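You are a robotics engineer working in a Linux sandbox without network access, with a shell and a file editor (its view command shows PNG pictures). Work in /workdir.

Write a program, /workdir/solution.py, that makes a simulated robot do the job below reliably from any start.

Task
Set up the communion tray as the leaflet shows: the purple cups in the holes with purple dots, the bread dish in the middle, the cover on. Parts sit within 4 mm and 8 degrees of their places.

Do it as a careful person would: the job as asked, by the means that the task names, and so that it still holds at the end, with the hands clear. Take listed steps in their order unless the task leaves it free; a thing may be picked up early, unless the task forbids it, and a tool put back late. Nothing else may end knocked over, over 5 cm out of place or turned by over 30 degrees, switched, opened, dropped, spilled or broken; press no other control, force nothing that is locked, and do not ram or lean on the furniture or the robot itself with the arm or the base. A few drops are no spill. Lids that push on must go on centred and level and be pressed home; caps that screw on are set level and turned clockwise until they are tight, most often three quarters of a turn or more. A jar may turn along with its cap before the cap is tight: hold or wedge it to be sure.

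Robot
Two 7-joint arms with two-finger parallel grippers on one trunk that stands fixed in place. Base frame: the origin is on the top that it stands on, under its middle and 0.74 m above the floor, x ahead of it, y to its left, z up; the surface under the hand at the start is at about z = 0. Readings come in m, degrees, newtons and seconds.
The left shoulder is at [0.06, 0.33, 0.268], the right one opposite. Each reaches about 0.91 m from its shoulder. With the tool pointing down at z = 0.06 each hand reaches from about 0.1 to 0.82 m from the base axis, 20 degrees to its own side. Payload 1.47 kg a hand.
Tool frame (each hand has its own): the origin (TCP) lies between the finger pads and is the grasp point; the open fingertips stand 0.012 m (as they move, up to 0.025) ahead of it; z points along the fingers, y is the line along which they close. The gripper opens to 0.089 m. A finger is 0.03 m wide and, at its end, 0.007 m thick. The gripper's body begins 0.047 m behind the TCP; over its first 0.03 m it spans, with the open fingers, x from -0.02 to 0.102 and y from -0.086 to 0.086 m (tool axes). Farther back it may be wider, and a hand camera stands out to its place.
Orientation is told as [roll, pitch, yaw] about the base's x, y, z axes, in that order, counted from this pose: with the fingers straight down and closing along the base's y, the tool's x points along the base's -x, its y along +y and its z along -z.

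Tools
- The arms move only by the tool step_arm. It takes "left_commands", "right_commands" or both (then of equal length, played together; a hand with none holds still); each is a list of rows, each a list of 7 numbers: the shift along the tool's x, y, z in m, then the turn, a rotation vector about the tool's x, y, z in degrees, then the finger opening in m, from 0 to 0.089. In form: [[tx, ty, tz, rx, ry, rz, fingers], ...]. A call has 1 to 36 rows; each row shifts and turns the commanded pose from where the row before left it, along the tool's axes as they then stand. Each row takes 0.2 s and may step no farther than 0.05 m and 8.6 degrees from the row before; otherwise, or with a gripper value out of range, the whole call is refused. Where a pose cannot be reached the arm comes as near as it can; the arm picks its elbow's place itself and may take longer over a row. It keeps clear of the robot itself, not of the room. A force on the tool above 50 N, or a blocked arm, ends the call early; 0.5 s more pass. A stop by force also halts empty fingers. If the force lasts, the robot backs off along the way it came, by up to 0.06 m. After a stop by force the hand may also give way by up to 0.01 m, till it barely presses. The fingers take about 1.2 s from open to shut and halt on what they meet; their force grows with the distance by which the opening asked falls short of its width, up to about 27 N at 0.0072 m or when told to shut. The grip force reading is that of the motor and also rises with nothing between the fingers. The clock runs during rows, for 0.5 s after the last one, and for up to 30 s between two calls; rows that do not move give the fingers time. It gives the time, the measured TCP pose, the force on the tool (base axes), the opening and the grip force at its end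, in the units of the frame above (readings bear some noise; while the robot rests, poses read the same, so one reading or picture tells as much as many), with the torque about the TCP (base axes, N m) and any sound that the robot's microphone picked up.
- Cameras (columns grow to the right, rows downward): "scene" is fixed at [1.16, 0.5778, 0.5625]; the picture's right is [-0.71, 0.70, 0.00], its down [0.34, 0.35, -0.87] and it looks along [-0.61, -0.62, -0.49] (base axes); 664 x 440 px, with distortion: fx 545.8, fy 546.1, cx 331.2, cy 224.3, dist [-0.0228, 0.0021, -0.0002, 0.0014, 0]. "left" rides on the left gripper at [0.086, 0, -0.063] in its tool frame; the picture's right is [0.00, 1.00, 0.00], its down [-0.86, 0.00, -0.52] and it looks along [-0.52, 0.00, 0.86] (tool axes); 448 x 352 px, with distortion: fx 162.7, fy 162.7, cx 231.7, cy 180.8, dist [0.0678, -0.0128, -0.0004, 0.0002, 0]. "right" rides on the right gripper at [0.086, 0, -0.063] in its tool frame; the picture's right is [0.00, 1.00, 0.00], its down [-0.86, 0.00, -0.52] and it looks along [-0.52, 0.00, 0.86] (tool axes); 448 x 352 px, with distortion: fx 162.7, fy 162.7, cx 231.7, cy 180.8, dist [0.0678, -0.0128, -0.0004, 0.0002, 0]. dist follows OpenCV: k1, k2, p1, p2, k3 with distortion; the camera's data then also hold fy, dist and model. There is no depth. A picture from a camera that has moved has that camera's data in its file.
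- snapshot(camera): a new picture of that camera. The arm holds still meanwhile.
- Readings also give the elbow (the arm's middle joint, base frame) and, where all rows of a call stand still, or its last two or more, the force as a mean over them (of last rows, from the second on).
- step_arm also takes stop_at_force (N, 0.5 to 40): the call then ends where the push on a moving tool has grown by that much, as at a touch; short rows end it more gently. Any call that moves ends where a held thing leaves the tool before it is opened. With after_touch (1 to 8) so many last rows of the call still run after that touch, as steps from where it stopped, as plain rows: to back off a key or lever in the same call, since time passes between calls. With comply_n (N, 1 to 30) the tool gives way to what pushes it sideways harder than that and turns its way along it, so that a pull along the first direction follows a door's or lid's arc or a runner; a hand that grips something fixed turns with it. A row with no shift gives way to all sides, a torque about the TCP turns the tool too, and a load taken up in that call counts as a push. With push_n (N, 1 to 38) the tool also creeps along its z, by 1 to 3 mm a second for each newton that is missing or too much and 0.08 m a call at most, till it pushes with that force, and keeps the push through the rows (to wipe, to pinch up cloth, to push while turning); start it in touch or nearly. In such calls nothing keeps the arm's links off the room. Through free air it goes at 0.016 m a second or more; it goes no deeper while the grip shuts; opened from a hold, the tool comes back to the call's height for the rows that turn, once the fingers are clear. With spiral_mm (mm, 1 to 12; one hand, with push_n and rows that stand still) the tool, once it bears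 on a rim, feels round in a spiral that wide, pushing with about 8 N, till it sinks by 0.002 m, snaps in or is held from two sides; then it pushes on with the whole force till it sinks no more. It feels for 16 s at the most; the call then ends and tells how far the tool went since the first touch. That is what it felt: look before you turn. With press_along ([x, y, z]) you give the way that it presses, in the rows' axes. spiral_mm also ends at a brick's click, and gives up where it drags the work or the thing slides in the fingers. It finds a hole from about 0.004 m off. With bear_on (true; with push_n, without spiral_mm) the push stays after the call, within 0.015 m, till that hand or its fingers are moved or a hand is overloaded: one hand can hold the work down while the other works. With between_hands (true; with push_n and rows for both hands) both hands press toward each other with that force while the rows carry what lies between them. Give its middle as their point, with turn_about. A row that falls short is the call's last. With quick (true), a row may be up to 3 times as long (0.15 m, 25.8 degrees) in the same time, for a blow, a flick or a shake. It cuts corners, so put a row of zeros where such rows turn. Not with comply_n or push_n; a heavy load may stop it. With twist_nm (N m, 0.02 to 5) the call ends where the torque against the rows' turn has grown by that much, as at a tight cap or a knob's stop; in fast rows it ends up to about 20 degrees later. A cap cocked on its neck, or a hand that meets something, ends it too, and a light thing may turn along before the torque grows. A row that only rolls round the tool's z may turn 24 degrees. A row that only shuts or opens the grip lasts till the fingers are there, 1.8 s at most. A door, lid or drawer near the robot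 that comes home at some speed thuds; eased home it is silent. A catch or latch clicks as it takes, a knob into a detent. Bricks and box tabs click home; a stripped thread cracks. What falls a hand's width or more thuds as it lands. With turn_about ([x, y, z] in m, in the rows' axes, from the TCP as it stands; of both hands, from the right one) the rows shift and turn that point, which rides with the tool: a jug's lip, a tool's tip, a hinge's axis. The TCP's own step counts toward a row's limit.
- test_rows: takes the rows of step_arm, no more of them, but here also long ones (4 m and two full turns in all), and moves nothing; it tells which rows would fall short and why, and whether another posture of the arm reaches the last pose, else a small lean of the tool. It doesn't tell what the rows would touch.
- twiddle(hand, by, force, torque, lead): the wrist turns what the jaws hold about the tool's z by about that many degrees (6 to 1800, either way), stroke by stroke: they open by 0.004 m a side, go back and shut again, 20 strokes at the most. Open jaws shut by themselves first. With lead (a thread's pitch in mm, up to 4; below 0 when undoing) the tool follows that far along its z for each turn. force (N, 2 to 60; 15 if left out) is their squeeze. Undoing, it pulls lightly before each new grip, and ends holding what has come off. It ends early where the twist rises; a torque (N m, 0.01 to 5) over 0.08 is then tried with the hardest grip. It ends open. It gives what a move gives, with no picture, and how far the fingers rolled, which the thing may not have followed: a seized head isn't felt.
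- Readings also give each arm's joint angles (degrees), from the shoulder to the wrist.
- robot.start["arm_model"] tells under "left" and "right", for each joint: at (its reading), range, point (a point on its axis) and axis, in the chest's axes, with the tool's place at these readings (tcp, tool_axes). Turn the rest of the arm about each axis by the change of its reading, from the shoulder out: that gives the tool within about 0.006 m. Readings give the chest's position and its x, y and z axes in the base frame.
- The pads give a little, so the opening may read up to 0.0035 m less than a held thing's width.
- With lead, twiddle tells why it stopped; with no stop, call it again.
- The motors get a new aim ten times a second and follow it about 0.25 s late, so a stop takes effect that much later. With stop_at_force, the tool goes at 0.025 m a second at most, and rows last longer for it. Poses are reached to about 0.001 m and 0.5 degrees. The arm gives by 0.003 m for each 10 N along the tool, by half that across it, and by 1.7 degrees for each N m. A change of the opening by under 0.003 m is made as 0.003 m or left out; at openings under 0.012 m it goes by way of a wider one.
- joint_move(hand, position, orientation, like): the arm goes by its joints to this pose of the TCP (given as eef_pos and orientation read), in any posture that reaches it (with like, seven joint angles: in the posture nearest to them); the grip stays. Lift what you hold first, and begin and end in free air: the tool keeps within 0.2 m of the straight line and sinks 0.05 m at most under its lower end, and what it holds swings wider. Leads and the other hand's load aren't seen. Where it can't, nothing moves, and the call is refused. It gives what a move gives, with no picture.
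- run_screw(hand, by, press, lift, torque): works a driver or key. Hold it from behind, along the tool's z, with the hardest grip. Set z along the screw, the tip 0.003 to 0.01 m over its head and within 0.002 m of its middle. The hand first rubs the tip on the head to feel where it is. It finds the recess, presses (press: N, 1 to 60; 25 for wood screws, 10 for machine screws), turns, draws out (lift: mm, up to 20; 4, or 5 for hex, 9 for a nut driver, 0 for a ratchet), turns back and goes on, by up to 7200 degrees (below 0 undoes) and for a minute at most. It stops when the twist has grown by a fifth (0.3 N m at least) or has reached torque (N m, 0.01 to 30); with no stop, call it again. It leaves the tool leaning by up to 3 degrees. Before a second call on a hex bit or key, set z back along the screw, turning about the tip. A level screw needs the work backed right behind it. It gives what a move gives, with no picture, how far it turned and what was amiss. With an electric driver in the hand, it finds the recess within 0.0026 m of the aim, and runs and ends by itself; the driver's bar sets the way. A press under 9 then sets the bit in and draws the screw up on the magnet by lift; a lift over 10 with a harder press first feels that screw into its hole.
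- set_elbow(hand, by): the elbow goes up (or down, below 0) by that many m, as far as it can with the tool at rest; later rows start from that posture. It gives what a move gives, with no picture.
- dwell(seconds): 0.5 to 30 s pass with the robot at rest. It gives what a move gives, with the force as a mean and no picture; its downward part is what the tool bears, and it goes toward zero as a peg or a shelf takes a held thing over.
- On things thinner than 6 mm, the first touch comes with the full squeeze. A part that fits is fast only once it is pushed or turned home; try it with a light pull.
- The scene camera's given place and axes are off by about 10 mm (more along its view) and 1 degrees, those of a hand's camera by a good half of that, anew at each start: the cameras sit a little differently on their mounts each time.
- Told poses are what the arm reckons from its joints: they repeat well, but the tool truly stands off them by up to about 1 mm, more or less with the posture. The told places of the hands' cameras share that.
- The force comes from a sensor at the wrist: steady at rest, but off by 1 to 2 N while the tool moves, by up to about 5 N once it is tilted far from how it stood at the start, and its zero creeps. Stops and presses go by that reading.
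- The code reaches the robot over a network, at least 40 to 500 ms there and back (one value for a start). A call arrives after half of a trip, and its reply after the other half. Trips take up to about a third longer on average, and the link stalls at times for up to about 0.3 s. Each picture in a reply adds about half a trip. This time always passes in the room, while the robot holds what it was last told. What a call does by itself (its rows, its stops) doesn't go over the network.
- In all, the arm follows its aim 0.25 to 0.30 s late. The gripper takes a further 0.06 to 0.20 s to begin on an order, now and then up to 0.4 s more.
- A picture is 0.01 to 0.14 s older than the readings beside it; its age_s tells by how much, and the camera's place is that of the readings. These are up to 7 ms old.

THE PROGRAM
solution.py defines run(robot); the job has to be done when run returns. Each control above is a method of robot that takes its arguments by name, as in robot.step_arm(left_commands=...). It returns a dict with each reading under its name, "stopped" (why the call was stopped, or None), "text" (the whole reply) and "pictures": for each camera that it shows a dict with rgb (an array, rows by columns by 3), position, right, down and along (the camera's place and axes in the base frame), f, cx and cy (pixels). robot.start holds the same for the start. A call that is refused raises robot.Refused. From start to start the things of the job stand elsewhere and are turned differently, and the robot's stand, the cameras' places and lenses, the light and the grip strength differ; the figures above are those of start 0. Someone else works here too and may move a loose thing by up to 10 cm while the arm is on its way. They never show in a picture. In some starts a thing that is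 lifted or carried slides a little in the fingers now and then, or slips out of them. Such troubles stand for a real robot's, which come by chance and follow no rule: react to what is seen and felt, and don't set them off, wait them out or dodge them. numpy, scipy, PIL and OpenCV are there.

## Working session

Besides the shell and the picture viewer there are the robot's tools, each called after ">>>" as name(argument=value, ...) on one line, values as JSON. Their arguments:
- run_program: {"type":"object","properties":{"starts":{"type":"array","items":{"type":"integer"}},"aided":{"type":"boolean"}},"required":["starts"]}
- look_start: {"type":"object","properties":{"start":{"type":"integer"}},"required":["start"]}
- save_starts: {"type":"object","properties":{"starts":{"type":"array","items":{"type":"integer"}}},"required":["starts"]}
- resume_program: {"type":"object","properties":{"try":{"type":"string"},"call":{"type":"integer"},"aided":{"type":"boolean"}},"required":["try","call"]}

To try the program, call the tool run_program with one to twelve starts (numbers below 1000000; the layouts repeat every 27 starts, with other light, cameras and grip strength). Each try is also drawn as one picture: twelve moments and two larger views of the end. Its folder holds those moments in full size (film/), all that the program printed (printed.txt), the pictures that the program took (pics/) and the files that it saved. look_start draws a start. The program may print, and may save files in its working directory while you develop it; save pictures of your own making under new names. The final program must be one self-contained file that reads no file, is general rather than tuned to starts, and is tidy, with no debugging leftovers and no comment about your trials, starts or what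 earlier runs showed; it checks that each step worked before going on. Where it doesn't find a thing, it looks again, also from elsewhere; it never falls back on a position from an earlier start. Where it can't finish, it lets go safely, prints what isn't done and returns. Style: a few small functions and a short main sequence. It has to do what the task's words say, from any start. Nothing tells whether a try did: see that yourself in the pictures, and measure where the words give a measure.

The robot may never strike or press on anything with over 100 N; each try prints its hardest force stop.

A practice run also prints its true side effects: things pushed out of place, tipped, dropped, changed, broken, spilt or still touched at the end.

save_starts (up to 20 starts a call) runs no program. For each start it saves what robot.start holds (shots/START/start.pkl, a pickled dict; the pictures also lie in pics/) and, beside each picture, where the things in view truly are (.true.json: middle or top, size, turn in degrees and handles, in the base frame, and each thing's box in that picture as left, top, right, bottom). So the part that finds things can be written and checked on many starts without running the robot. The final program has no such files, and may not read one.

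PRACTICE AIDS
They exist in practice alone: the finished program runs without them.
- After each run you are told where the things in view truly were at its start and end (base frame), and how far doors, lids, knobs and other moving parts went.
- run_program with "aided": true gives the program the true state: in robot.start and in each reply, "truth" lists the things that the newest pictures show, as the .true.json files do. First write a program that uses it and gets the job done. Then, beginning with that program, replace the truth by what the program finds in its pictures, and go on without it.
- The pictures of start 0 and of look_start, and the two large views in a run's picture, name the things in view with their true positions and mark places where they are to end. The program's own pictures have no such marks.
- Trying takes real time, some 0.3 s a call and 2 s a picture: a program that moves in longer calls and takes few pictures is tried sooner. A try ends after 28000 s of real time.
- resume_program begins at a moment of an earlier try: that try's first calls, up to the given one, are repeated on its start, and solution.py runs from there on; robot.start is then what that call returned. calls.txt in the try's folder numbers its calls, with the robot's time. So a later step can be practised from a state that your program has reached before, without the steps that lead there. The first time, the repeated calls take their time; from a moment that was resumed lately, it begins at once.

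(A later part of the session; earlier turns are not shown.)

>>> run_program(starts=[3024,3025,3026,3027,3028,3029,3030])

```text
start 3024: the program ran to its end; ended at 674 s after 513 calls; force stops 0; side effects: none; picture: runs/069_start3024/film.png
truly, at the start (base frame, m): communion tray middle [0.52, -0.025, 0.014], turned 172.0 degrees; cup insert middle [0.442, -0.394, 0.015], turned -49.0 degrees; communion cup middle [0.668, -0.259, 0.025], turned 90.0 degrees; communion cup middle [0.668, -0.192, 0.025], turned 90.0 degrees; communion cup middle [0.677, -0.345, 0.025], turned 89.0 degrees; communion cup middle [0.604, -0.325, 0.025], turned 90.0 degrees; communion cup middle [0.604, -0.192, 0.025], turned 90.0 degrees; communion cup middle [0.604, -0.259, 0.025], turned 90.0 degrees; communion cup middle [0.654, 0.314, 0.025], turned -92.0 degrees; communion cup middle [0.665, 0.138, 0.025], turned 90.0 degrees; communion cup middle [0.731, 0.224, 0.012], turned 84.0 degrees; communion cup middle [0.601, 0.138, 0.025], turned 90.0 degrees; communion cup middle [0.601, 0.205, 0.025], turned 90.0 degrees; communion cup middle [0.601, 0.271, 0.025], turned 90.0 degrees; bread dish middle [0.669, -0.439, 0.02], turned -75.0 degrees; tray cover middle [0.462, 0.238, 0.058], turned 90.0 degrees
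truly, at the end (base frame, m): communion tray middle [0.52, -0.024, 0.014], turned 172.0 degrees; tray cover middle [0.52, -0.023, 0.073], turned 90.0 degrees; drain board middle [0.528, -0.292, 0.003], turned 90.0 degrees; drain board middle [0.525, 0.238, 0.003], turned 90.0 degrees
Not as planned: the cup is not where it was.
The tray is set up.

start 3025: the program ran to its end; ended at 799 s after 556 calls; force stops 0; side effects: none; picture: runs/069_start3025/film.png
truly, at the start (base frame, m): communion tray middle [0.529, -0.011, 0.014], turned 99.0 degrees; cup insert middle [0.463, -0.298, 0.015], turned 90.0 degrees; communion cup middle [0.665, -0.265, 0.025], turned 90.0 degrees; communion cup middle [0.689, -0.195, 0.025], turned -161.0 degrees; communion cup middle [0.61, -0.33, 0.025], turned 66.0 degrees; communion cup middle [0.529, -0.463, 0.013], turned -9.0 degrees; communion cup middle [0.601, -0.198, 0.025], turned 90.0 degrees; communion cup middle [0.601, -0.265, 0.025], turned 90.0 degrees; communion cup middle [0.667, 0.286, 0.025], turned 89.0 degrees; communion cup middle [0.64, 0.148, 0.025], turned 29.0 degrees; communion cup middle [0.662, 0.352, 0.025], turned -157.0 degrees; communion cup middle [0.669, 0.214, 0.025], turned -32.0 degrees; communion cup middle [0.601, 0.222, 0.025], turned 89.0 degrees; communion cup middle [0.603, 0.288, 0.025], turned 89.0 degrees; bread dish middle [0.644, -0.426, 0.022], turned -61.0 degrees; tray cover middle [0.426, 0.34, 0.057], turned 75.0 degrees
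truly, at the end (base frame, m): communion tray middle [0.529, -0.011, 0.014], turned 99.0 degrees; tray cover middle [0.53, -0.012, 0.073], turned -90.0 degrees; drain board middle [0.525, -0.298, 0.003], turned 90.0 degrees; drain board middle [0.526, 0.256, 0.003], turned 89.0 degrees
Not as planned: the insert is not between the fingers.
The insert does not sit right and is taken off again.
Not as planned: the insert is not between the fingers.
Not as planned: the insert is not between the fingers.
The tray is set up.

start 3026: the program ran to its end; ended at 754 s after 530 calls; force stops 0; side effects: none; picture: runs/069_start3026/film.png
truly, at the start (base frame, m): communion tray middle [0.519, -0.028, 0.014], turned 104.0 degrees; cup insert middle [0.452, -0.307, 0.015], turned 89.0 degrees; communion cup middle [0.654, -0.276, 0.025], turned 89.0 degrees; communion cup middle [0.655, -0.209, 0.025], turned 89.0 degrees; communion cup middle [0.72, -0.341, 0.013], turned 106.0 degrees; communion cup middle [0.509, -0.434, 0.025], turned 135.0 degrees; communion cup middle [0.576, -0.225, 0.025], turned -180.0 degrees; communion cup middle [0.583, -0.352, 0.025], turned -7.0 degrees; communion cup middle [0.62, 0.347, 0.025], turned 93.0 degrees; communion cup middle [0.699, 0.175, 0.019], turned 108.0 degrees; communion cup middle [0.666, 0.269, 0.025], turned -43.0 degrees; communion cup middle [0.579, 0.146, 0.025], turned 87.0 degrees; communion cup middle [0.59, 0.23, 0.025], turned -179.0 degrees; communion cup middle [0.587, 0.279, 0.025], turned 87.0 degrees; bread dish middle [0.645, -0.458, 0.02], turned -144.0 degrees; tray cover middle [0.446, 0.254, 0.058], turned 87.0 degrees
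truly, at the end (base frame, m): communion tray middle [0.519, -0.028, 0.014], turned 104.0 degrees; tray cover middle [0.521, -0.028, 0.073], turned -90.0 degrees; drain board middle [0.514, -0.307, 0.003], turned 89.0 degrees; drain board middle [0.509, 0.251, 0.003], turned 87.0 degrees
Not as planned: the cup is not where it was.
The tray is set up.

start 3027: the program ran to its end; ended at 794 s after 459 calls; force stops 0; side effects: none; picture: runs/069_start3027/film.png
truly, at the start (base frame, m): communion tray middle [0.457, -0.077, 0.014], turned 166.0 degrees; cup insert middle [0.463, -0.348, 0.015], turned 90.0 degrees; communion cup middle [0.665, -0.315, 0.025], turned 90.0 degrees; communion cup middle [0.68, -0.429, 0.025], turned 177.0 degrees; communion cup middle [0.649, -0.511, 0.019], turned -91.0 degrees; communion cup middle [0.601, -0.381, 0.025], turned 90.0 degrees; communion cup middle [0.675, -0.249, 0.025], turned 45.0 degrees; communion cup middle [0.608, -0.331, 0.025], turned 143.0 degrees; communion cup middle [0.717, 0.122, 0.013], turned 88.0 degrees; communion cup middle [0.614, 0.293, 0.025], turned 109.0 degrees; communion cup middle [0.673, 0.252, 0.025], turned -155.0 degrees; communion cup middle [0.591, 0.105, 0.025], turned 93.0 degrees; communion cup middle [0.588, 0.172, 0.025], turned 93.0 degrees; communion cup middle [0.584, 0.238, 0.025], turned 93.0 degrees; bread dish middle [0.575, -0.514, 0.016], turned 24.0 degrees; tray cover middle [0.447, 0.198, 0.058], turned 93.0 degrees
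truly, at the end (base frame, m): communion tray middle [0.457, -0.077, 0.014], turned 166.0 degrees; tray cover middle [0.459, -0.078, 0.073], turned 90.0 degrees; drain board middle [0.525, -0.348, 0.003], turned 90.0 degrees; drain board middle [0.51, 0.201, 0.003], turned 93.0 degrees
The tray is set up.

start 3028: the program ran to its end; ended at 610 s after 439 calls; force stops 0; side effects: none; picture: runs/069_start3028/film.png
truly, at the start (base frame, m): communion tray middle [0.513, -0.028, 0.014], turned 81.0 degrees; cup insert middle [0.425, -0.294, 0.015], turned -5.0 degrees; communion cup middle [0.673, -0.432, 0.025], turned -153.0 degrees; communion cup middle [0.68, -0.233, 0.025], turned 123.0 degrees; communion cup middle [0.662, -0.309, 0.025], turned -141.0 degrees; communion cup middle [0.6, -0.366, 0.025], turned 158.0 degrees; communion cup middle [0.681, -0.367, 0.025], turned 14.0 degrees; communion cup middle [0.601, -0.265, 0.025], turned 90.0 degrees; communion cup middle [0.675, 0.235, 0.025], turned 35.0 degrees; communion cup middle [0.659, 0.154, 0.025], turned 165.0 degrees; communion cup middle [0.629, 0.337, 0.025], turned 175.0 degrees; communion cup middle [0.592, 0.145, 0.025], turned 87.0 degrees; communion cup middle [0.596, 0.212, 0.025], turned 87.0 degrees; communion cup middle [0.6, 0.278, 0.025], turned 87.0 degrees; bread dish middle [0.597, -0.445, 0.02], turned 110.0 degrees; tray cover middle [0.46, 0.253, 0.058], turned 87.0 degrees
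truly, at the end (base frame, m): communion tray middle [0.513, -0.028, 0.014], turned 81.0 degrees; tray cover middle [0.514, -0.029, 0.073], turned -90.0 degrees; drain board middle [0.525, -0.298, 0.003], turned 90.0 degrees; drain board middle [0.523, 0.249, 0.003], turned 87.0 degrees
The tray is set up.

start 3029: the program ran to its end; ended at 669 s after 475 calls; force stops 0; side effects: none; picture: runs/069_start3029/film.png
truly, at the start (base frame, m): communion tray middle [0.521, -0.054, 0.014], turned 85.0 degrees; cup insert middle [0.463, -0.348, 0.015], turned 90.0 degrees; communion cup middle [0.649, -0.37, 0.025], turned -1.0 degrees; communion cup middle [0.692, -0.284, 0.025], turned 137.0 degrees; communion cup middle [0.697, -0.489, 0.019], turned -131.0 degrees; communion cup middle [0.601, -0.381, 0.025], turned 90.0 degrees; communion cup middle [0.534, -0.518, 0.013], turned 20.0 degrees; communion cup middle [0.601, -0.315, 0.025], turned 90.0 degrees; communion cup middle [0.671, 0.333, 0.025], turned -43.0 degrees; communion cup middle [0.692, 0.231, 0.025], turned 1.0 degrees; communion cup middle [0.52, 0.329, 0.025], turned 161.0 degrees; communion cup middle [0.622, 0.132, 0.025], turned -100.0 degrees; communion cup middle [0.609, 0.18, 0.025], turned 91.0 degrees; communion cup middle [0.595, 0.229, 0.025], turned -94.0 degrees; bread dish middle [0.63, -0.448, 0.022], turned 90.0 degrees; tray cover middle [0.444, 0.18, 0.058], turned -174.0 degrees
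truly, at the end (base frame, m): communion tray middle [0.521, -0.054, 0.014], turned 85.0 degrees; tray cover middle [0.521, -0.054, 0.073], turned 90.0 degrees; drain board middle [0.525, -0.348, 0.003], turned 90.0 degrees; drain board middle [0.532, 0.211, 0.003], turned 91.0 degrees
The tray is set up.

start 3030: the program ran to its end; ended at 593 s after 441 calls; force stops 0; side effects: none; picture: runs/069_start3030/film.png
truly, at the start (base frame, m): communion tray middle [0.462, -0.041, 0.014], turned 88.0 degrees; cup insert middle [0.439, -0.269, 0.015], turned -92.0 degrees; communion cup middle [0.484, -0.464, 0.019], turned -12.0 degrees; communion cup middle [0.66, -0.196, 0.025], turned 89.0 degrees; communion cup middle [0.676, -0.279, 0.025], turned -156.0 degrees; communion cup middle [0.594, -0.328, 0.025], turned 89.0 degrees; communion cup middle [0.596, -0.195, 0.025], turned 89.0 degrees; communion cup middle [0.595, -0.262, 0.025], turned 89.0 degrees; communion cup middle [0.665, 0.283, 0.025], turned -96.0 degrees; communion cup middle [0.669, 0.161, 0.025], turned 40.0 degrees; communion cup middle [0.655, 0.211, 0.025], turned 93.0 degrees; communion cup middle [0.654, 0.361, 0.025], turned -2.0 degrees; communion cup middle [0.591, 0.208, 0.025], turned 93.0 degrees; communion cup middle [0.588, 0.26, 0.025], turned 6.0 degrees; bread dish middle [0.644, -0.441, 0.02], turned 12.0 degrees; tray cover middle [0.451, 0.233, 0.058], turned 93.0 degrees
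truly, at the end (base frame, m): communion tray middle [0.463, -0.041, 0.014], turned 88.0 degrees; tray cover middle [0.464, -0.042, 0.073], turned 90.0 degrees; drain board middle [0.519, -0.294, 0.003], turned 89.0 degrees; drain board middle [0.514, 0.237, 0.003], turned 93.0 degrees
The tray is set up.
```

>>> run_program(starts=[3031,3032,3033,3034,3035,3036,3037])

```text
start 3031: the program ran to its end; ended at 690 s after 483 calls; force stops 0; side effects: none; picture: runs/070_start3031/film.png
truly, at the start (base frame, m): communion tray middle [0.539, -0.039, 0.014], turned 3.0 degrees; cup insert middle [0.45, -0.371, 0.015], turned 160.0 degrees; communion cup middle [0.665, -0.265, 0.025], turned 90.0 degrees; communion cup middle [0.665, -0.198, 0.025], turned 90.0 degrees; communion cup middle [0.682, -0.469, 0.019], turned -106.0 degrees; communion cup middle [0.601, -0.331, 0.025], turned 90.0 degrees; communion cup middle [0.58, -0.192, 0.025], turned -95.0 degrees; communion cup middle [0.601, -0.265, 0.025], turned 90.0 degrees; communion cup middle [0.559, 0.147, 0.025], turned 98.0 degrees; communion cup middle [0.667, 0.269, 0.025], turned 51.0 degrees; communion cup middle [0.595, 0.355, 0.025], turned 175.0 degrees; communion cup middle [0.61, 0.142, 0.025], turned 88.0 degrees; communion cup middle [0.612, 0.209, 0.025], turned 88.0 degrees; communion cup middle [0.615, 0.275, 0.025], turned 88.0 degrees; bread dish middle [0.663, -0.397, 0.022], turned -104.0 degrees; tray cover middle [0.446, 0.307, 0.058], turned 88.0 degrees
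truly, at the end (base frame, m): communion tray middle [0.539, -0.039, 0.014], turned 3.0 degrees; tray cover middle [0.538, -0.038, 0.073], turned -90.0 degrees; drain board middle [0.525, -0.298, 0.003], turned 90.0 degrees; drain board middle [0.537, 0.244, 0.003], turned 88.0 degrees
Not as planned: the cover does not go into its place.
The tray is set up.

start 3032: the program ran to its end; ended at 798 s after 472 calls; force stops 0; side effects: none; picture: runs/070_start3032/film.png
truly, at the start (base frame, m): communion tray middle [0.444, -0.017, 0.014], turned 90.0 degrees; cup insert middle [0.463, -0.298, 0.015], turned 90.0 degrees; communion cup middle [0.539, -0.469, 0.019], turned -97.0 degrees; communion cup middle [0.679, -0.266, 0.025], turned 56.0 degrees; communion cup middle [0.628, -0.336, 0.025], turned -171.0 degrees; communion cup middle [0.489, -0.423, 0.025], turned -172.0 degrees; communion cup middle [0.615, -0.212, 0.025], turned -1.0 degrees; communion cup middle [0.601, -0.265, 0.025], turned 90.0 degrees; communion cup middle [0.652, 0.324, 0.025], turned 66.0 degrees; communion cup middle [0.665, 0.138, 0.025], turned 90.0 degrees; communion cup middle [0.496, 0.156, 0.025], turned 62.0 degrees; communion cup middle [0.601, 0.138, 0.025], turned 90.0 degrees; communion cup middle [0.601, 0.205, 0.025], turned 90.0 degrees; communion cup middle [0.601, 0.271, 0.025], turned 90.0 degrees; bread dish middle [0.658, -0.45, 0.019], turned 35.0 degrees; tray cover middle [0.424, 0.303, 0.058], turned 178.0 degrees
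truly, at the end (base frame, m): communion tray middle [0.444, -0.017, 0.014], turned 90.0 degrees; tray cover middle [0.446, -0.018, 0.073], turned 90.0 degrees; drain board middle [0.525, -0.298, 0.003], turned 90.0 degrees; drain board middle [0.525, 0.238, 0.003], turned 90.0 degrees
Not as planned: the insert is not where it was.
The tray is set up.

start 3033: the program ran to its end; ended at 738 s after 440 calls; force stops 0; side effects: none; picture: runs/070_start3033/film.png
truly, at the start (base frame, m): communion tray middle [0.449, -0.077, 0.014], turned 84.0 degrees; cup insert middle [0.443, -0.35, 0.015], turned -178.0 degrees; communion cup middle [0.581, -0.512, 0.019], turned -5.0 degrees; communion cup middle [0.681, -0.261, 0.025], turned -120.0 degrees; communion cup middle [0.657, -0.32, 0.025], turned 123.0 degrees; communion cup middle [0.601, -0.381, 0.025], turned 90.0 degrees; communion cup middle [0.601, -0.248, 0.025], turned 90.0 degrees; communion cup middle [0.601, -0.315, 0.025], turned 90.0 degrees; communion cup middle [0.687, 0.227, 0.025], turned -67.0 degrees; communion cup middle [0.665, 0.088, 0.025], turned 90.0 degrees; communion cup middle [0.68, 0.303, 0.025], turned -138.0 degrees; communion cup middle [0.601, 0.088, 0.025], turned 90.0 degrees; communion cup middle [0.615, 0.271, 0.025], turned 171.0 degrees; communion cup middle [0.601, 0.221, 0.025], turned 90.0 degrees; bread dish middle [0.655, -0.448, 0.022], turned 156.0 degrees; tray cover middle [0.462, 0.188, 0.058], turned 90.0 degrees
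truly, at the end (base frame, m): communion tray middle [0.449, -0.077, 0.014], turned 84.0 degrees; tray cover middle [0.45, -0.079, 0.073], turned -90.0 degrees; drain board middle [0.525, -0.348, 0.003], turned 90.0 degrees; drain board middle [0.525, 0.188, 0.003], turned 90.0 degrees
The tray is set up.

start 3034: the program ran to its end; ended at 711 s after 482 calls; force stops 0; side effects: none; picture: runs/070_start3034/film.png
truly, at the start (base frame, m): communion tray middle [0.539, -0.023, 0.014], turned 84.0 degrees; cup insert middle [0.451, -0.301, 0.015], turned 85.0 degrees; communion cup middle [0.655, -0.285, 0.025], turned 85.0 degrees; communion cup middle [0.661, -0.218, 0.025], turned 85.0 degrees; communion cup middle [0.65, -0.35, 0.025], turned 85.0 degrees; communion cup middle [0.586, -0.345, 0.025], turned 85.0 degrees; communion cup middle [0.597, -0.213, 0.025], turned 85.0 degrees; communion cup middle [0.591, -0.279, 0.025], turned 85.0 degrees; communion cup middle [0.725, 0.344, 0.013], turned -67.0 degrees; communion cup middle [0.725, 0.134, 0.013], turned 83.0 degrees; communion cup middle [0.63, 0.349, 0.025], turned -121.0 degrees; communion cup middle [0.67, 0.202, 0.025], turned -168.0 degrees; communion cup middle [0.601, 0.205, 0.025], turned 90.0 degrees; communion cup middle [0.601, 0.271, 0.025], turned 90.0 degrees; bread dish middle [0.638, -0.425, 0.022], turned -71.0 degrees; tray cover middle [0.462, 0.238, 0.058], turned 90.0 degrees
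truly, at the end (base frame, m): communion tray middle [0.539, -0.023, 0.014], turned 84.0 degrees; tray cover middle [0.539, -0.023, 0.073], turned -90.0 degrees; drain board middle [0.513, -0.306, 0.003], turned 85.0 degrees; drain board middle [0.525, 0.238, 0.003], turned 90.0 degrees
The tray is set up.

start 3035: the program ran to its end; ended at 781 s after 472 calls; force stops 0; side effects: none; picture: runs/070_start3035/film.png
truly, at the start (base frame, m): communion tray middle [0.457, -0.04, 0.014], turned 85.0 degrees; cup insert middle [0.441, -0.26, 0.015], turned 87.0 degrees; communion cup middle [0.614, -0.231, 0.025], turned -57.0 degrees; communion cup middle [0.69, -0.272, 0.025], turned 17.0 degrees; communion cup middle [0.562, -0.448, 0.025], turned 23.0 degrees; communion cup middle [0.605, -0.36, 0.025], turned 87.0 degrees; communion cup middle [0.681, -0.362, 0.025], turned -41.0 degrees; communion cup middle [0.608, -0.294, 0.025], turned 87.0 degrees; communion cup middle [0.679, 0.223, 0.025], turned -1.0 degrees; communion cup middle [0.603, 0.363, 0.025], turned 15.0 degrees; communion cup middle [0.661, 0.373, 0.025], turned 33.0 degrees; communion cup middle [0.65, 0.143, 0.025], turned -108.0 degrees; communion cup middle [0.597, 0.213, 0.025], turned 87.0 degrees; communion cup middle [0.601, 0.279, 0.025], turned 87.0 degrees; bread dish middle [0.676, -0.462, 0.022], turned -53.0 degrees; tray cover middle [0.46, 0.253, 0.058], turned 87.0 degrees
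truly, at the end (base frame, m): communion tray middle [0.457, -0.04, 0.014], turned 85.0 degrees; tray cover middle [0.457, -0.041, 0.073], turned -90.0 degrees; drain board middle [0.531, -0.323, 0.003], turned 87.0 degrees; drain board middle [0.523, 0.25, 0.003], turned 87.0 degrees
Not as planned: the insert is not where it was.
The tray is set up.

start 3036: the program ran to its end; ended at 573 s after 440 calls; force stops 0; side effects: none; picture: runs/070_start3036/film.png
truly, at the start (base frame, m): communion tray middle [0.463, -0.05, 0.014], turned 81.0 degrees; cup insert middle [0.424, -0.282, 0.015], turned -2.0 degrees; communion cup middle [0.65, -0.305, 0.025], turned 86.0 degrees; communion cup middle [0.647, -0.235, 0.025], turned 142.0 degrees; communion cup middle [0.558, -0.452, 0.025], turned 124.0 degrees; communion cup middle [0.572, -0.392, 0.025], turned -93.0 degrees; communion cup middle [0.632, -0.394, 0.025], turned -178.0 degrees; communion cup middle [0.587, -0.3, 0.025], turned 86.0 degrees; communion cup middle [0.547, 0.18, 0.025], turned 4.0 degrees; communion cup middle [0.674, 0.152, 0.025], turned 90.0 degrees; communion cup middle [0.643, 0.349, 0.025], turned -46.0 degrees; communion cup middle [0.61, 0.152, 0.025], turned 90.0 degrees; communion cup middle [0.611, 0.219, 0.025], turned 90.0 degrees; communion cup middle [0.611, 0.285, 0.025], turned 90.0 degrees; bread dish middle [0.636, -0.455, 0.022], turned -158.0 degrees; tray cover middle [0.468, 0.333, 0.058], turned -180.0 degrees
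truly, at the end (base frame, m): communion tray middle [0.463, -0.05, 0.014], turned 81.0 degrees; tray cover middle [0.463, -0.048, 0.073], turned 90.0 degrees; drain board middle [0.508, -0.327, 0.003], turned 86.0 degrees; drain board middle [0.535, 0.252, 0.003], turned 90.0 degrees; brown carton left bottom flap middle [0.45, -0.51, -0.187], turned to 0.0 degrees (shut 90.0, open 0.0)
truly, parts that move: brown carton left bottom flap turns from 90 (shut) to 0 (open) degrees: 0 at the start, 0 to 0 on the way, 0 at the end
The tray is set up.

start 3037: the program ran to its end; ended at 707 s after 537 calls; force stops 0; side effects: none; picture: runs/070_start3037/film.png
truly, at the start (base frame, m): communion tray middle [0.467, -0.009, 0.014], turned 90.0 degrees; cup insert middle [0.434, -0.327, 0.015], turned 80.0 degrees; communion cup middle [0.733, -0.217, 0.012], turned -79.0 degrees; communion cup middle [0.659, -0.336, 0.025], turned -28.0 degrees; communion cup middle [0.729, -0.402, 0.012], turned 64.0 degrees; communion cup middle [0.601, -0.331, 0.025], turned 90.0 degrees; communion cup middle [0.601, -0.198, 0.025], turned 90.0 degrees; communion cup middle [0.601, -0.265, 0.025], turned 90.0 degrees; communion cup middle [0.721, 0.328, 0.013], turned 100.0 degrees; communion cup middle [0.681, 0.36, 0.025], turned 176.0 degrees; communion cup middle [0.675, 0.2, 0.025], turned -68.0 degrees; communion cup middle [0.614, 0.164, 0.025], turned 96.0 degrees; communion cup middle [0.608, 0.23, 0.025], turned 96.0 degrees; communion cup middle [0.598, 0.328, 0.025], turned -48.0 degrees; bread dish middle [0.671, -0.463, 0.016], turned -6.0 degrees; tray cover middle [0.441, 0.284, 0.058], turned 5.0 degrees
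truly, at the end (base frame, m): communion tray middle [0.467, -0.009, 0.014], turned 90.0 degrees; tray cover middle [0.466, -0.009, 0.073], turned -90.0 degrees; drain board middle [0.526, -0.298, 0.003], turned 90.0 degrees; drain board middle [0.529, 0.255, 0.003], turned 96.0 degrees
The tray is set up.
```

```bash
cd /workdir; cmp solution.py /tmp/final_v4.py && echo same; ls; ls tries 2>/dev/null | tail -30; cat dev/under.py
```

```text
same
dev
pics
runs
shots
solution.py
start0
v
import numpy as np
def run(robot):
    T = {}
    print(robot.start['left_eef_pos'], robot.start['right_eef_pos'])
    for cam in ('left', 'right', 'scene'):
        for o in robot.snapshot(camera=cam)['truth']: T[o['name'], tuple(o['centre'])] = o
    T = list(T.values())
    cups = [o for o in T if 'n cup' in o['name']]
    print('cups', len(cups), 'tilts', [o['tilt'] for o in cups], 'z', sorted({o['centre'][2] for o in cups}))
    for o in T:
        if any(k in o['name'] for k in ('cover', 'dish', 'insert', 'n tray')): print(o['name'], o['centre'], o['tilt'], o['yaw'])
    ins = [o for o in T if 'insert' in o['name']]
    if ins:
        H = [np.array(ins[0]['centre'][:2]) + .07 * np.array([np.cos(a), np.sin(a)]) for a in np.radians(ins[0]['yaw'] + 30 * np.arange(12))]
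        print('off', [round(1000 * min(np.linalg.norm(h - o['centre'][:2]) for h in H), 1) for o in cups])
```

>>> run_program(starts=[3038,3039,3041,3045,3048,3050])

```text
start 3038: the program ran to its end; ended at 980 s after 628 calls; force stops 0; side effects: none; picture: runs/071_start3038/film.png
truly, at the start (base frame, m): communion tray middle [0.511, -0.033, 0.014], turned 96.0 degrees; cup insert middle [0.415, -0.368, 0.015], turned 107.0 degrees; communion cup middle [0.726, -0.376, 0.012], turned -96.0 degrees; communion cup middle [0.673, -0.198, 0.025], turned 81.0 degrees; communion cup middle [0.661, -0.287, 0.025], turned -85.0 degrees; communion cup middle [0.601, -0.331, 0.025], turned 90.0 degrees; communion cup middle [0.601, -0.198, 0.025], turned 90.0 degrees; communion cup middle [0.601, -0.265, 0.025], turned 90.0 degrees; communion cup middle [0.731, 0.325, 0.012], turned 98.0 degrees; communion cup middle [0.651, 0.134, 0.025], turned 87.0 degrees; communion cup middle [0.682, 0.27, 0.025], turned -88.0 degrees; communion cup middle [0.593, 0.148, 0.025], turned -147.0 degrees; communion cup middle [0.591, 0.204, 0.025], turned 87.0 degrees; communion cup middle [0.606, 0.262, 0.025], turned -31.0 degrees; bread dish middle [0.584, -0.446, 0.02], turned 51.0 degrees; tray cover middle [0.441, 0.323, 0.058], turned -92.0 degrees
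truly, at the end (base frame, m): communion tray middle [0.511, -0.033, 0.014], turned 96.0 degrees; tray cover middle [0.512, -0.034, 0.073], turned 90.0 degrees; drain board middle [0.525, -0.298, 0.003], turned 90.0 degrees; drain board middle [0.517, 0.241, 0.003], turned 87.0 degrees
Not as planned: the cup is not where it was.
Not as planned: the cup is not between the fingers.
The tray is set up.

start 3039: the program ran to its end; ended at 788 s after 535 calls; force stops 0; side effects: none; picture: runs/071_start3039/film.png
truly, at the start (base frame, m): communion tray middle [0.535, -0.029, 0.014], turned 100.0 degrees; cup insert middle [0.412, -0.381, 0.015], turned -65.0 degrees; communion cup middle [0.724, -0.438, 0.013], turned -111.0 degrees; communion cup middle [0.684, -0.204, 0.025], turned -117.0 degrees; communion cup middle [0.665, -0.331, 0.025], turned 90.0 degrees; communion cup middle [0.59, -0.316, 0.025], turned -92.0 degrees; communion cup middle [0.601, -0.198, 0.025], turned 90.0 degrees; communion cup middle [0.601, -0.265, 0.025], turned 90.0 degrees; communion cup middle [0.671, 0.34, 0.025], turned 4.0 degrees; communion cup middle [0.68, 0.161, 0.025], turned -132.0 degrees; communion cup middle [0.66, 0.236, 0.025], turned -170.0 degrees; communion cup middle [0.594, 0.148, 0.025], turned 92.0 degrees; communion cup middle [0.592, 0.215, 0.025], turned 92.0 degrees; communion cup middle [0.589, 0.28, 0.025], turned 92.0 degrees; bread dish middle [0.63, -0.398, 0.022], turned 90.0 degrees; tray cover middle [0.452, 0.242, 0.058], turned 92.0 degrees
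truly, at the end (base frame, m): communion tray middle [0.535, -0.029, 0.014], turned 100.0 degrees; tray cover middle [0.536, -0.03, 0.073], turned 90.0 degrees; drain board middle [0.525, -0.298, 0.003], turned 90.0 degrees; drain board middle [0.515, 0.245, 0.003], turned 92.0 degrees
Not as planned: the cup is not where it was.
The tray is set up.

start 3041: the program ran to its end; ended at 608 s after 440 calls; force stops 0; side effects: none; picture: runs/071_start3041/film.png
truly, at the start (base frame, m): communion tray middle [0.456, -0.077, 0.014], turned 90.0 degrees; cup insert middle [0.442, -0.394, 0.015], turned 72.0 degrees; communion cup middle [0.665, -0.315, 0.025], turned 90.0 degrees; communion cup middle [0.665, -0.248, 0.025], turned 90.0 degrees; communion cup middle [0.665, -0.381, 0.025], turned 90.0 degrees; communion cup middle [0.601, -0.381, 0.025], turned 90.0 degrees; communion cup middle [0.601, -0.248, 0.025], turned 90.0 degrees; communion cup middle [0.601, -0.315, 0.025], turned 90.0 degrees; communion cup middle [0.667, 0.141, 0.025], turned -92.0 degrees; communion cup middle [0.681, 0.196, 0.025], turned 82.0 degrees; communion cup middle [0.643, 0.314, 0.025], turned -13.0 degrees; communion cup middle [0.522, 0.095, 0.025], turned -72.0 degrees; communion cup middle [0.606, 0.178, 0.025], turned 96.0 degrees; communion cup middle [0.599, 0.244, 0.025], turned 96.0 degrees; bread dish middle [0.682, -0.49, 0.021], turned -137.0 degrees; tray cover middle [0.441, 0.268, 0.058], turned -170.0 degrees
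truly, at the end (base frame, m): communion tray middle [0.456, -0.077, 0.014], turned 90.0 degrees; tray cover middle [0.457, -0.078, 0.073], turned 90.0 degrees; drain board middle [0.525, -0.348, 0.003], turned 90.0 degrees; drain board middle [0.527, 0.203, 0.003], turned 96.0 degrees
The tray is set up.

start 3045: the program ran to its end; ended at 1127 s after 780 calls; force stops 0; side effects: none; picture: runs/071_start3045/film.png
truly, at the start (base frame, m): communion tray middle [0.495, -0.025, 0.014], turned 171.0 degrees; cup insert middle [0.463, -0.298, 0.015], turned 90.0 degrees; communion cup middle [0.652, -0.322, 0.025], turned 148.0 degrees; communion cup middle [0.675, -0.24, 0.025], turned -176.0 degrees; communion cup middle [0.586, -0.466, 0.019], turned -76.0 degrees; communion cup middle [0.604, -0.38, 0.025], turned 5.0 degrees; communion cup middle [0.601, -0.198, 0.025], turned 90.0 degrees; communion cup middle [0.52, -0.429, 0.025], turned -47.0 degrees; communion cup middle [0.62, 0.345, 0.025], turned -80.0 degrees; communion cup middle [0.508, 0.157, 0.025], turned 48.0 degrees; communion cup middle [0.665, 0.205, 0.025], turned 90.0 degrees; communion cup middle [0.601, 0.138, 0.025], turned 90.0 degrees; communion cup middle [0.573, 0.212, 0.025], turned 109.0 degrees; communion cup middle [0.609, 0.296, 0.025], turned -92.0 degrees; bread dish middle [0.672, -0.43, 0.022], turned 87.0 degrees; tray cover middle [0.416, 0.303, 0.057], turned 91.0 degrees
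truly, at the end (base frame, m): communion tray middle [0.495, -0.025, 0.014], turned 171.0 degrees; tray cover middle [0.494, -0.025, 0.073], turned -90.0 degrees; drain board middle [0.525, -0.298, 0.003], turned 90.0 degrees; drain board middle [0.525, 0.238, 0.003], turned 90.0 degrees; brown carton left bottom flap middle [0.45, -0.51, -0.187], turned to 0.0 degrees (shut 90.0, open 0.0)
truly, parts that move: brown carton left bottom flap turns from 90 (shut) to 0 (open) degrees: 0 at the start, 0 to 0 on the way, 0 at the end
Not as planned: the bread dish is not between the fingers.
Not as planned: the bread dish is not where it was.
Not as planned: the cover does not go into its place.
Not as planned: the cover does not go into its place.
Not as planned: the cover does not go into its place.
The tray is set up.

start 3048: the program ran to its end; ended at 896 s after 664 calls; force stops 0; side effects: none; picture: runs/071_start3048/film.png
truly, at the start (base frame, m): communion tray middle [0.491, -0.038, 0.014], turned 174.0 degrees; cup insert middle [0.441, -0.306, 0.015], turned 87.0 degrees; communion cup middle [0.705, -0.279, 0.013], turned 90.0 degrees; communion cup middle [0.472, -0.481, 0.013], turned 167.0 degrees; communion cup middle [0.574, -0.205, 0.025], turned 85.0 degrees; communion cup middle [0.577, -0.345, 0.025], turned 87.0 degrees; communion cup middle [0.651, -0.406, 0.025], turned -148.0 degrees; communion cup middle [0.576, -0.292, 0.025], turned -122.0 degrees; communion cup middle [0.587, 0.355, 0.025], turned 79.0 degrees; communion cup middle [0.667, 0.152, 0.025], turned 93.0 degrees; communion cup middle [0.679, 0.355, 0.025], turned 175.0 degrees; communion cup middle [0.516, 0.36, 0.025], turned 27.0 degrees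; communion cup middle [0.599, 0.216, 0.025], turned 93.0 degrees; communion cup middle [0.596, 0.282, 0.025], turned 93.0 degrees; bread dish middle [0.587, -0.461, 0.02], turned 125.0 degrees; tray cover middle [0.446, 0.204, 0.058], turned -174.0 degrees
truly, at the end (base frame, m): communion tray middle [0.491, -0.037, 0.014], turned 174.0 degrees; tray cover middle [0.492, -0.036, 0.073], turned 90.0 degrees; drain board middle [0.503, -0.309, 0.003], turned 87.0 degrees; drain board middle [0.521, 0.245, 0.003], turned 93.0 degrees
Not as planned: the cup is not between the fingers.
Not as planned: the cup is not between the fingers.
The tray is set up.

start 3050: the program ran to its end; ended at 757 s after 520 calls; force stops 0; side effects: none; picture: runs/071_start3050/film.png
truly, at the start (base frame, m): communion tray middle [0.446, -0.035, 0.014], turned 3.0 degrees; cup insert middle [0.43, -0.399, 0.015], turned -93.0 degrees; communion cup middle [0.653, -0.26, 0.025], turned 92.0 degrees; communion cup middle [0.651, -0.193, 0.025], turned 92.0 degrees; communion cup middle [0.704, -0.32, 0.013], turned 123.0 degrees; communion cup middle [0.564, -0.281, 0.025], turned 3.0 degrees; communion cup middle [0.587, -0.195, 0.025], turned 92.0 degrees; communion cup middle [0.451, -0.249, 0.025], turned 87.0 degrees; communion cup middle [0.664, 0.351, 0.025], turned -90.0 degrees; communion cup middle [0.603, 0.376, 0.025], turned -73.0 degrees; communion cup middle [0.676, 0.163, 0.025], turned 83.0 degrees; communion cup middle [0.589, 0.15, 0.025], turned 93.0 degrees; communion cup middle [0.585, 0.217, 0.025], turned 93.0 degrees; communion cup middle [0.584, 0.319, 0.025], turned 139.0 degrees; bread dish middle [0.678, -0.439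, 0.02], turned -82.0 degrees; tray cover middle [0.405, 0.328, 0.057], turned -105.0 degrees
truly, at the end (base frame, m): communion tray middle [0.446, -0.035, 0.014], turned 3.0 degrees; tray cover middle [0.447, -0.036, 0.073], turned 90.0 degrees; drain board middle [0.514, -0.297, 0.003], turned 92.0 degrees; drain board middle [0.508, 0.246, 0.003], turned 93.0 degrees
Not as planned: the cup is not between the fingers.
The tray is set up.
```

View /workdir/runs/071_start3045/film.png

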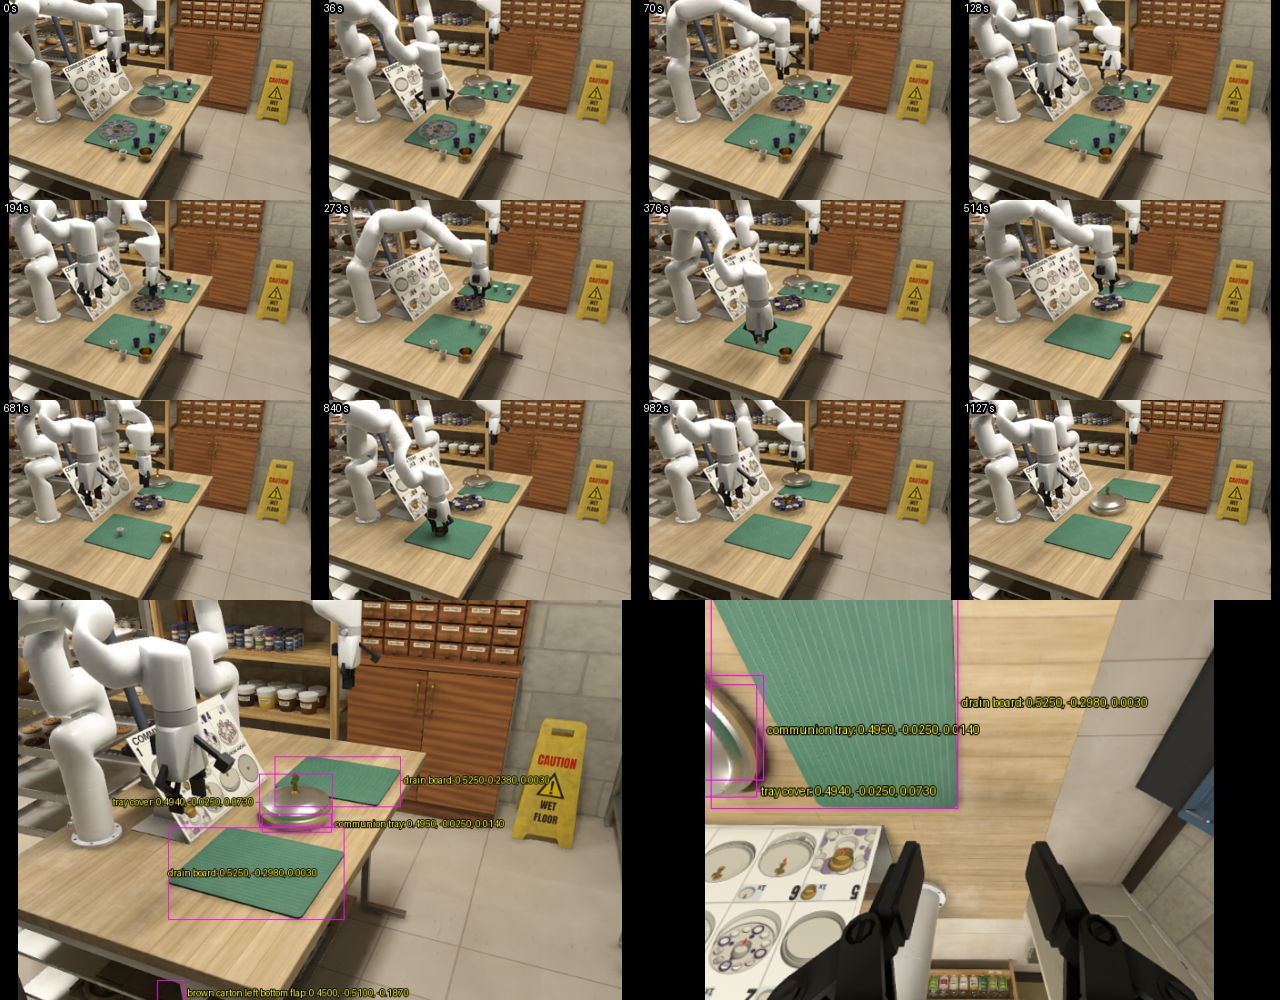

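```bash
cd /workdir; for r in runs/071_* runs/070_* runs/069_* runs/068_*; do echo $r $(tail -1 $r/calls.txt | cut -c1-100); done; tail -120 runs/071_start3045/calls.txt | cut -c1-200
```

```text
runs/071_start3038 628 979.9 s step_arm
runs/071_start3039 535 788.4 s step_arm
runs/071_start3041 440 608.2 s step_arm
runs/071_start3045 780 1126.8 s step_arm
runs/071_start3048 664 896.3 s step_arm
runs/071_start3050 520 756.5 s step_arm
runs/070_start3031 483 689.5 s step_arm
runs/070_start3032 472 798.0 s step_arm
runs/070_start3033 440 737.6 s step_arm
runs/070_start3034 482 711.0 s step_arm
runs/070_start3035 472 780.6 s step_arm
runs/070_start3036 440 572.7 s step_arm
runs/070_start3037 537 706.8 s step_arm
runs/069_start3024 513 674.3 s step_arm
runs/069_start3025 556 799.4 s step_arm
runs/069_start3026 530 753.7 s step_arm
runs/069_start3027 459 794.0 s step_arm
runs/069_start3028 439 609.5 s step_arm
runs/069_start3029 475 669.2 s step_arm
runs/069_start3030 441 593.4 s step_arm
runs/068_start3040 586 954.6 s step_arm
runs/068_start3042 533 751.6 s step_arm
runs/068_start3043 607 983.2 s step_arm
runs/068_start3044 439 581.5 s step_arm
runs/068_start3046 479 646.8 s step_arm
runs/068_start3047 441 568.5 s step_arm
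runs/068_start3049 585 827.7 s step_arm
661 932.8 s snapshot
662 934.1 s step_arm
663 934.2 s snapshot
664 938.5 s step_arm
665 938.6 s snapshot
666 940.1 s step_arm
667 940.2 s snapshot
668 942.9 s step_arm
669 943.0 s snapshot
670 947.4 s step_arm
671 947.5 s snapshot
672 951.7 s step_arm
673 951.9 s snapshot
674 953.2 s step_arm
675 953.3 s snapshot
676 957.2 s step_arm
677 958.1 s step_arm
678 958.2 s snapshot
679 959.2 s step_arm
680 962.0 s step_arm
681 964.1 s step_arm
682 965.1 s step_arm
683 970.4 s step_arm
684 971.3 s step_arm
685 971.4 s snapshot
686 972.5 s step_arm
687 973.5 s step_arm
688 975.0 s step_arm
689 976.0 s step_arm
690 981.2 s step_arm
691 982.3 s step_arm
692 984.0 s step_arm
693 985.5 s step_arm
694 986.6 s step_arm
695 987.5 s step_arm
696 990.5 s step_arm
697 990.6 s snapshot
698 992.0 s step_arm
699 992.1 s snapshot
700 998.5 s step_arm
701 998.6 s snapshot
702 1000.8 s step_arm
703 1000.9 s snapshot
704 1004.3 s step_arm
705 1004.5 s snapshot
706 1006.4 s step_arm
707 1006.5 s snapshot
708 1009.9 s step_arm
709 1010.0 s snapshot
710 1014.4 s step_arm
711 1016.0 s joint_move
712 1016.2 s snapshot
713 1020.4 s step_arm
714 1020.6 s snapshot
715 1021.9 s step_arm
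716 1022.0 s snapshot
717 1026.7 s step_arm
718 1027.6 s step_arm
719 1027.7 s snapshot
720 1028.7 s step_arm
721 1031.3 s step_arm
722 1033.6 s step_arm
723 1034.6 s step_arm
724 1039.9 s step_arm
725 1040.8 s step_arm
726 1040.9 s snapshot
727 1041.9 s step_arm
728 1042.8 s step_arm
729 1044.4 s step_arm
730 1045.5 s step_arm
731 1050.7 s step_arm
732 1051.8 s step_arm
733 1053.5 s step_arm
734 1055.0 s step_arm
735 1056.1 s step_arm
736 1056.9 s step_arm
737 1060.0 s step_arm
738 1060.1 s snapshot
739 1061.6 s step_arm
740 1061.7 s snapshot
741 1068.0 s step_arm
742 1068.2 s snapshot
743 1069.5 s step_arm
744 1069.6 s snapshot
745 1073.1 s step_arm
746 1073.2 s snapshot
747 1074.4 s step_arm
748 1074.5 s snapshot
749 1077.0 s step_arm
750 1077.2 s snapshot
751 1081.5 s step_arm
752 1081.6 s snapshot
753 1085.0 s step_arm
754 1085.2 s snapshot
755 1086.6 s step_arm
756 1086.8 s snapshot
757 1090.4 s step_arm
758 1091.3 s step_arm
759 1091.4 s snapshot
760 1092.4 s step_arm
761 1095.2 s step_arm
762 1096.9 s step_arm
763 1098.0 s step_arm
764 1103.2 s step_arm
765 1104.1 s step_arm
766 1104.2 s snapshot
767 1105.3 s step_arm
768 1106.2 s step_arm
769 1108.0 s step_arm
770 1109.5 s step_arm
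771 1110.6 s step_arm
772 1113.7 s step_arm
773 1113.8 s snapshot
774 1115.1 s step_arm
775 1115.2 s snapshot
776 1120.8 s step_arm
777 1120.9 s snapshot
778 1122.2 s step_arm
779 1122.4 s snapshot
780 1126.8 s step_arm
```

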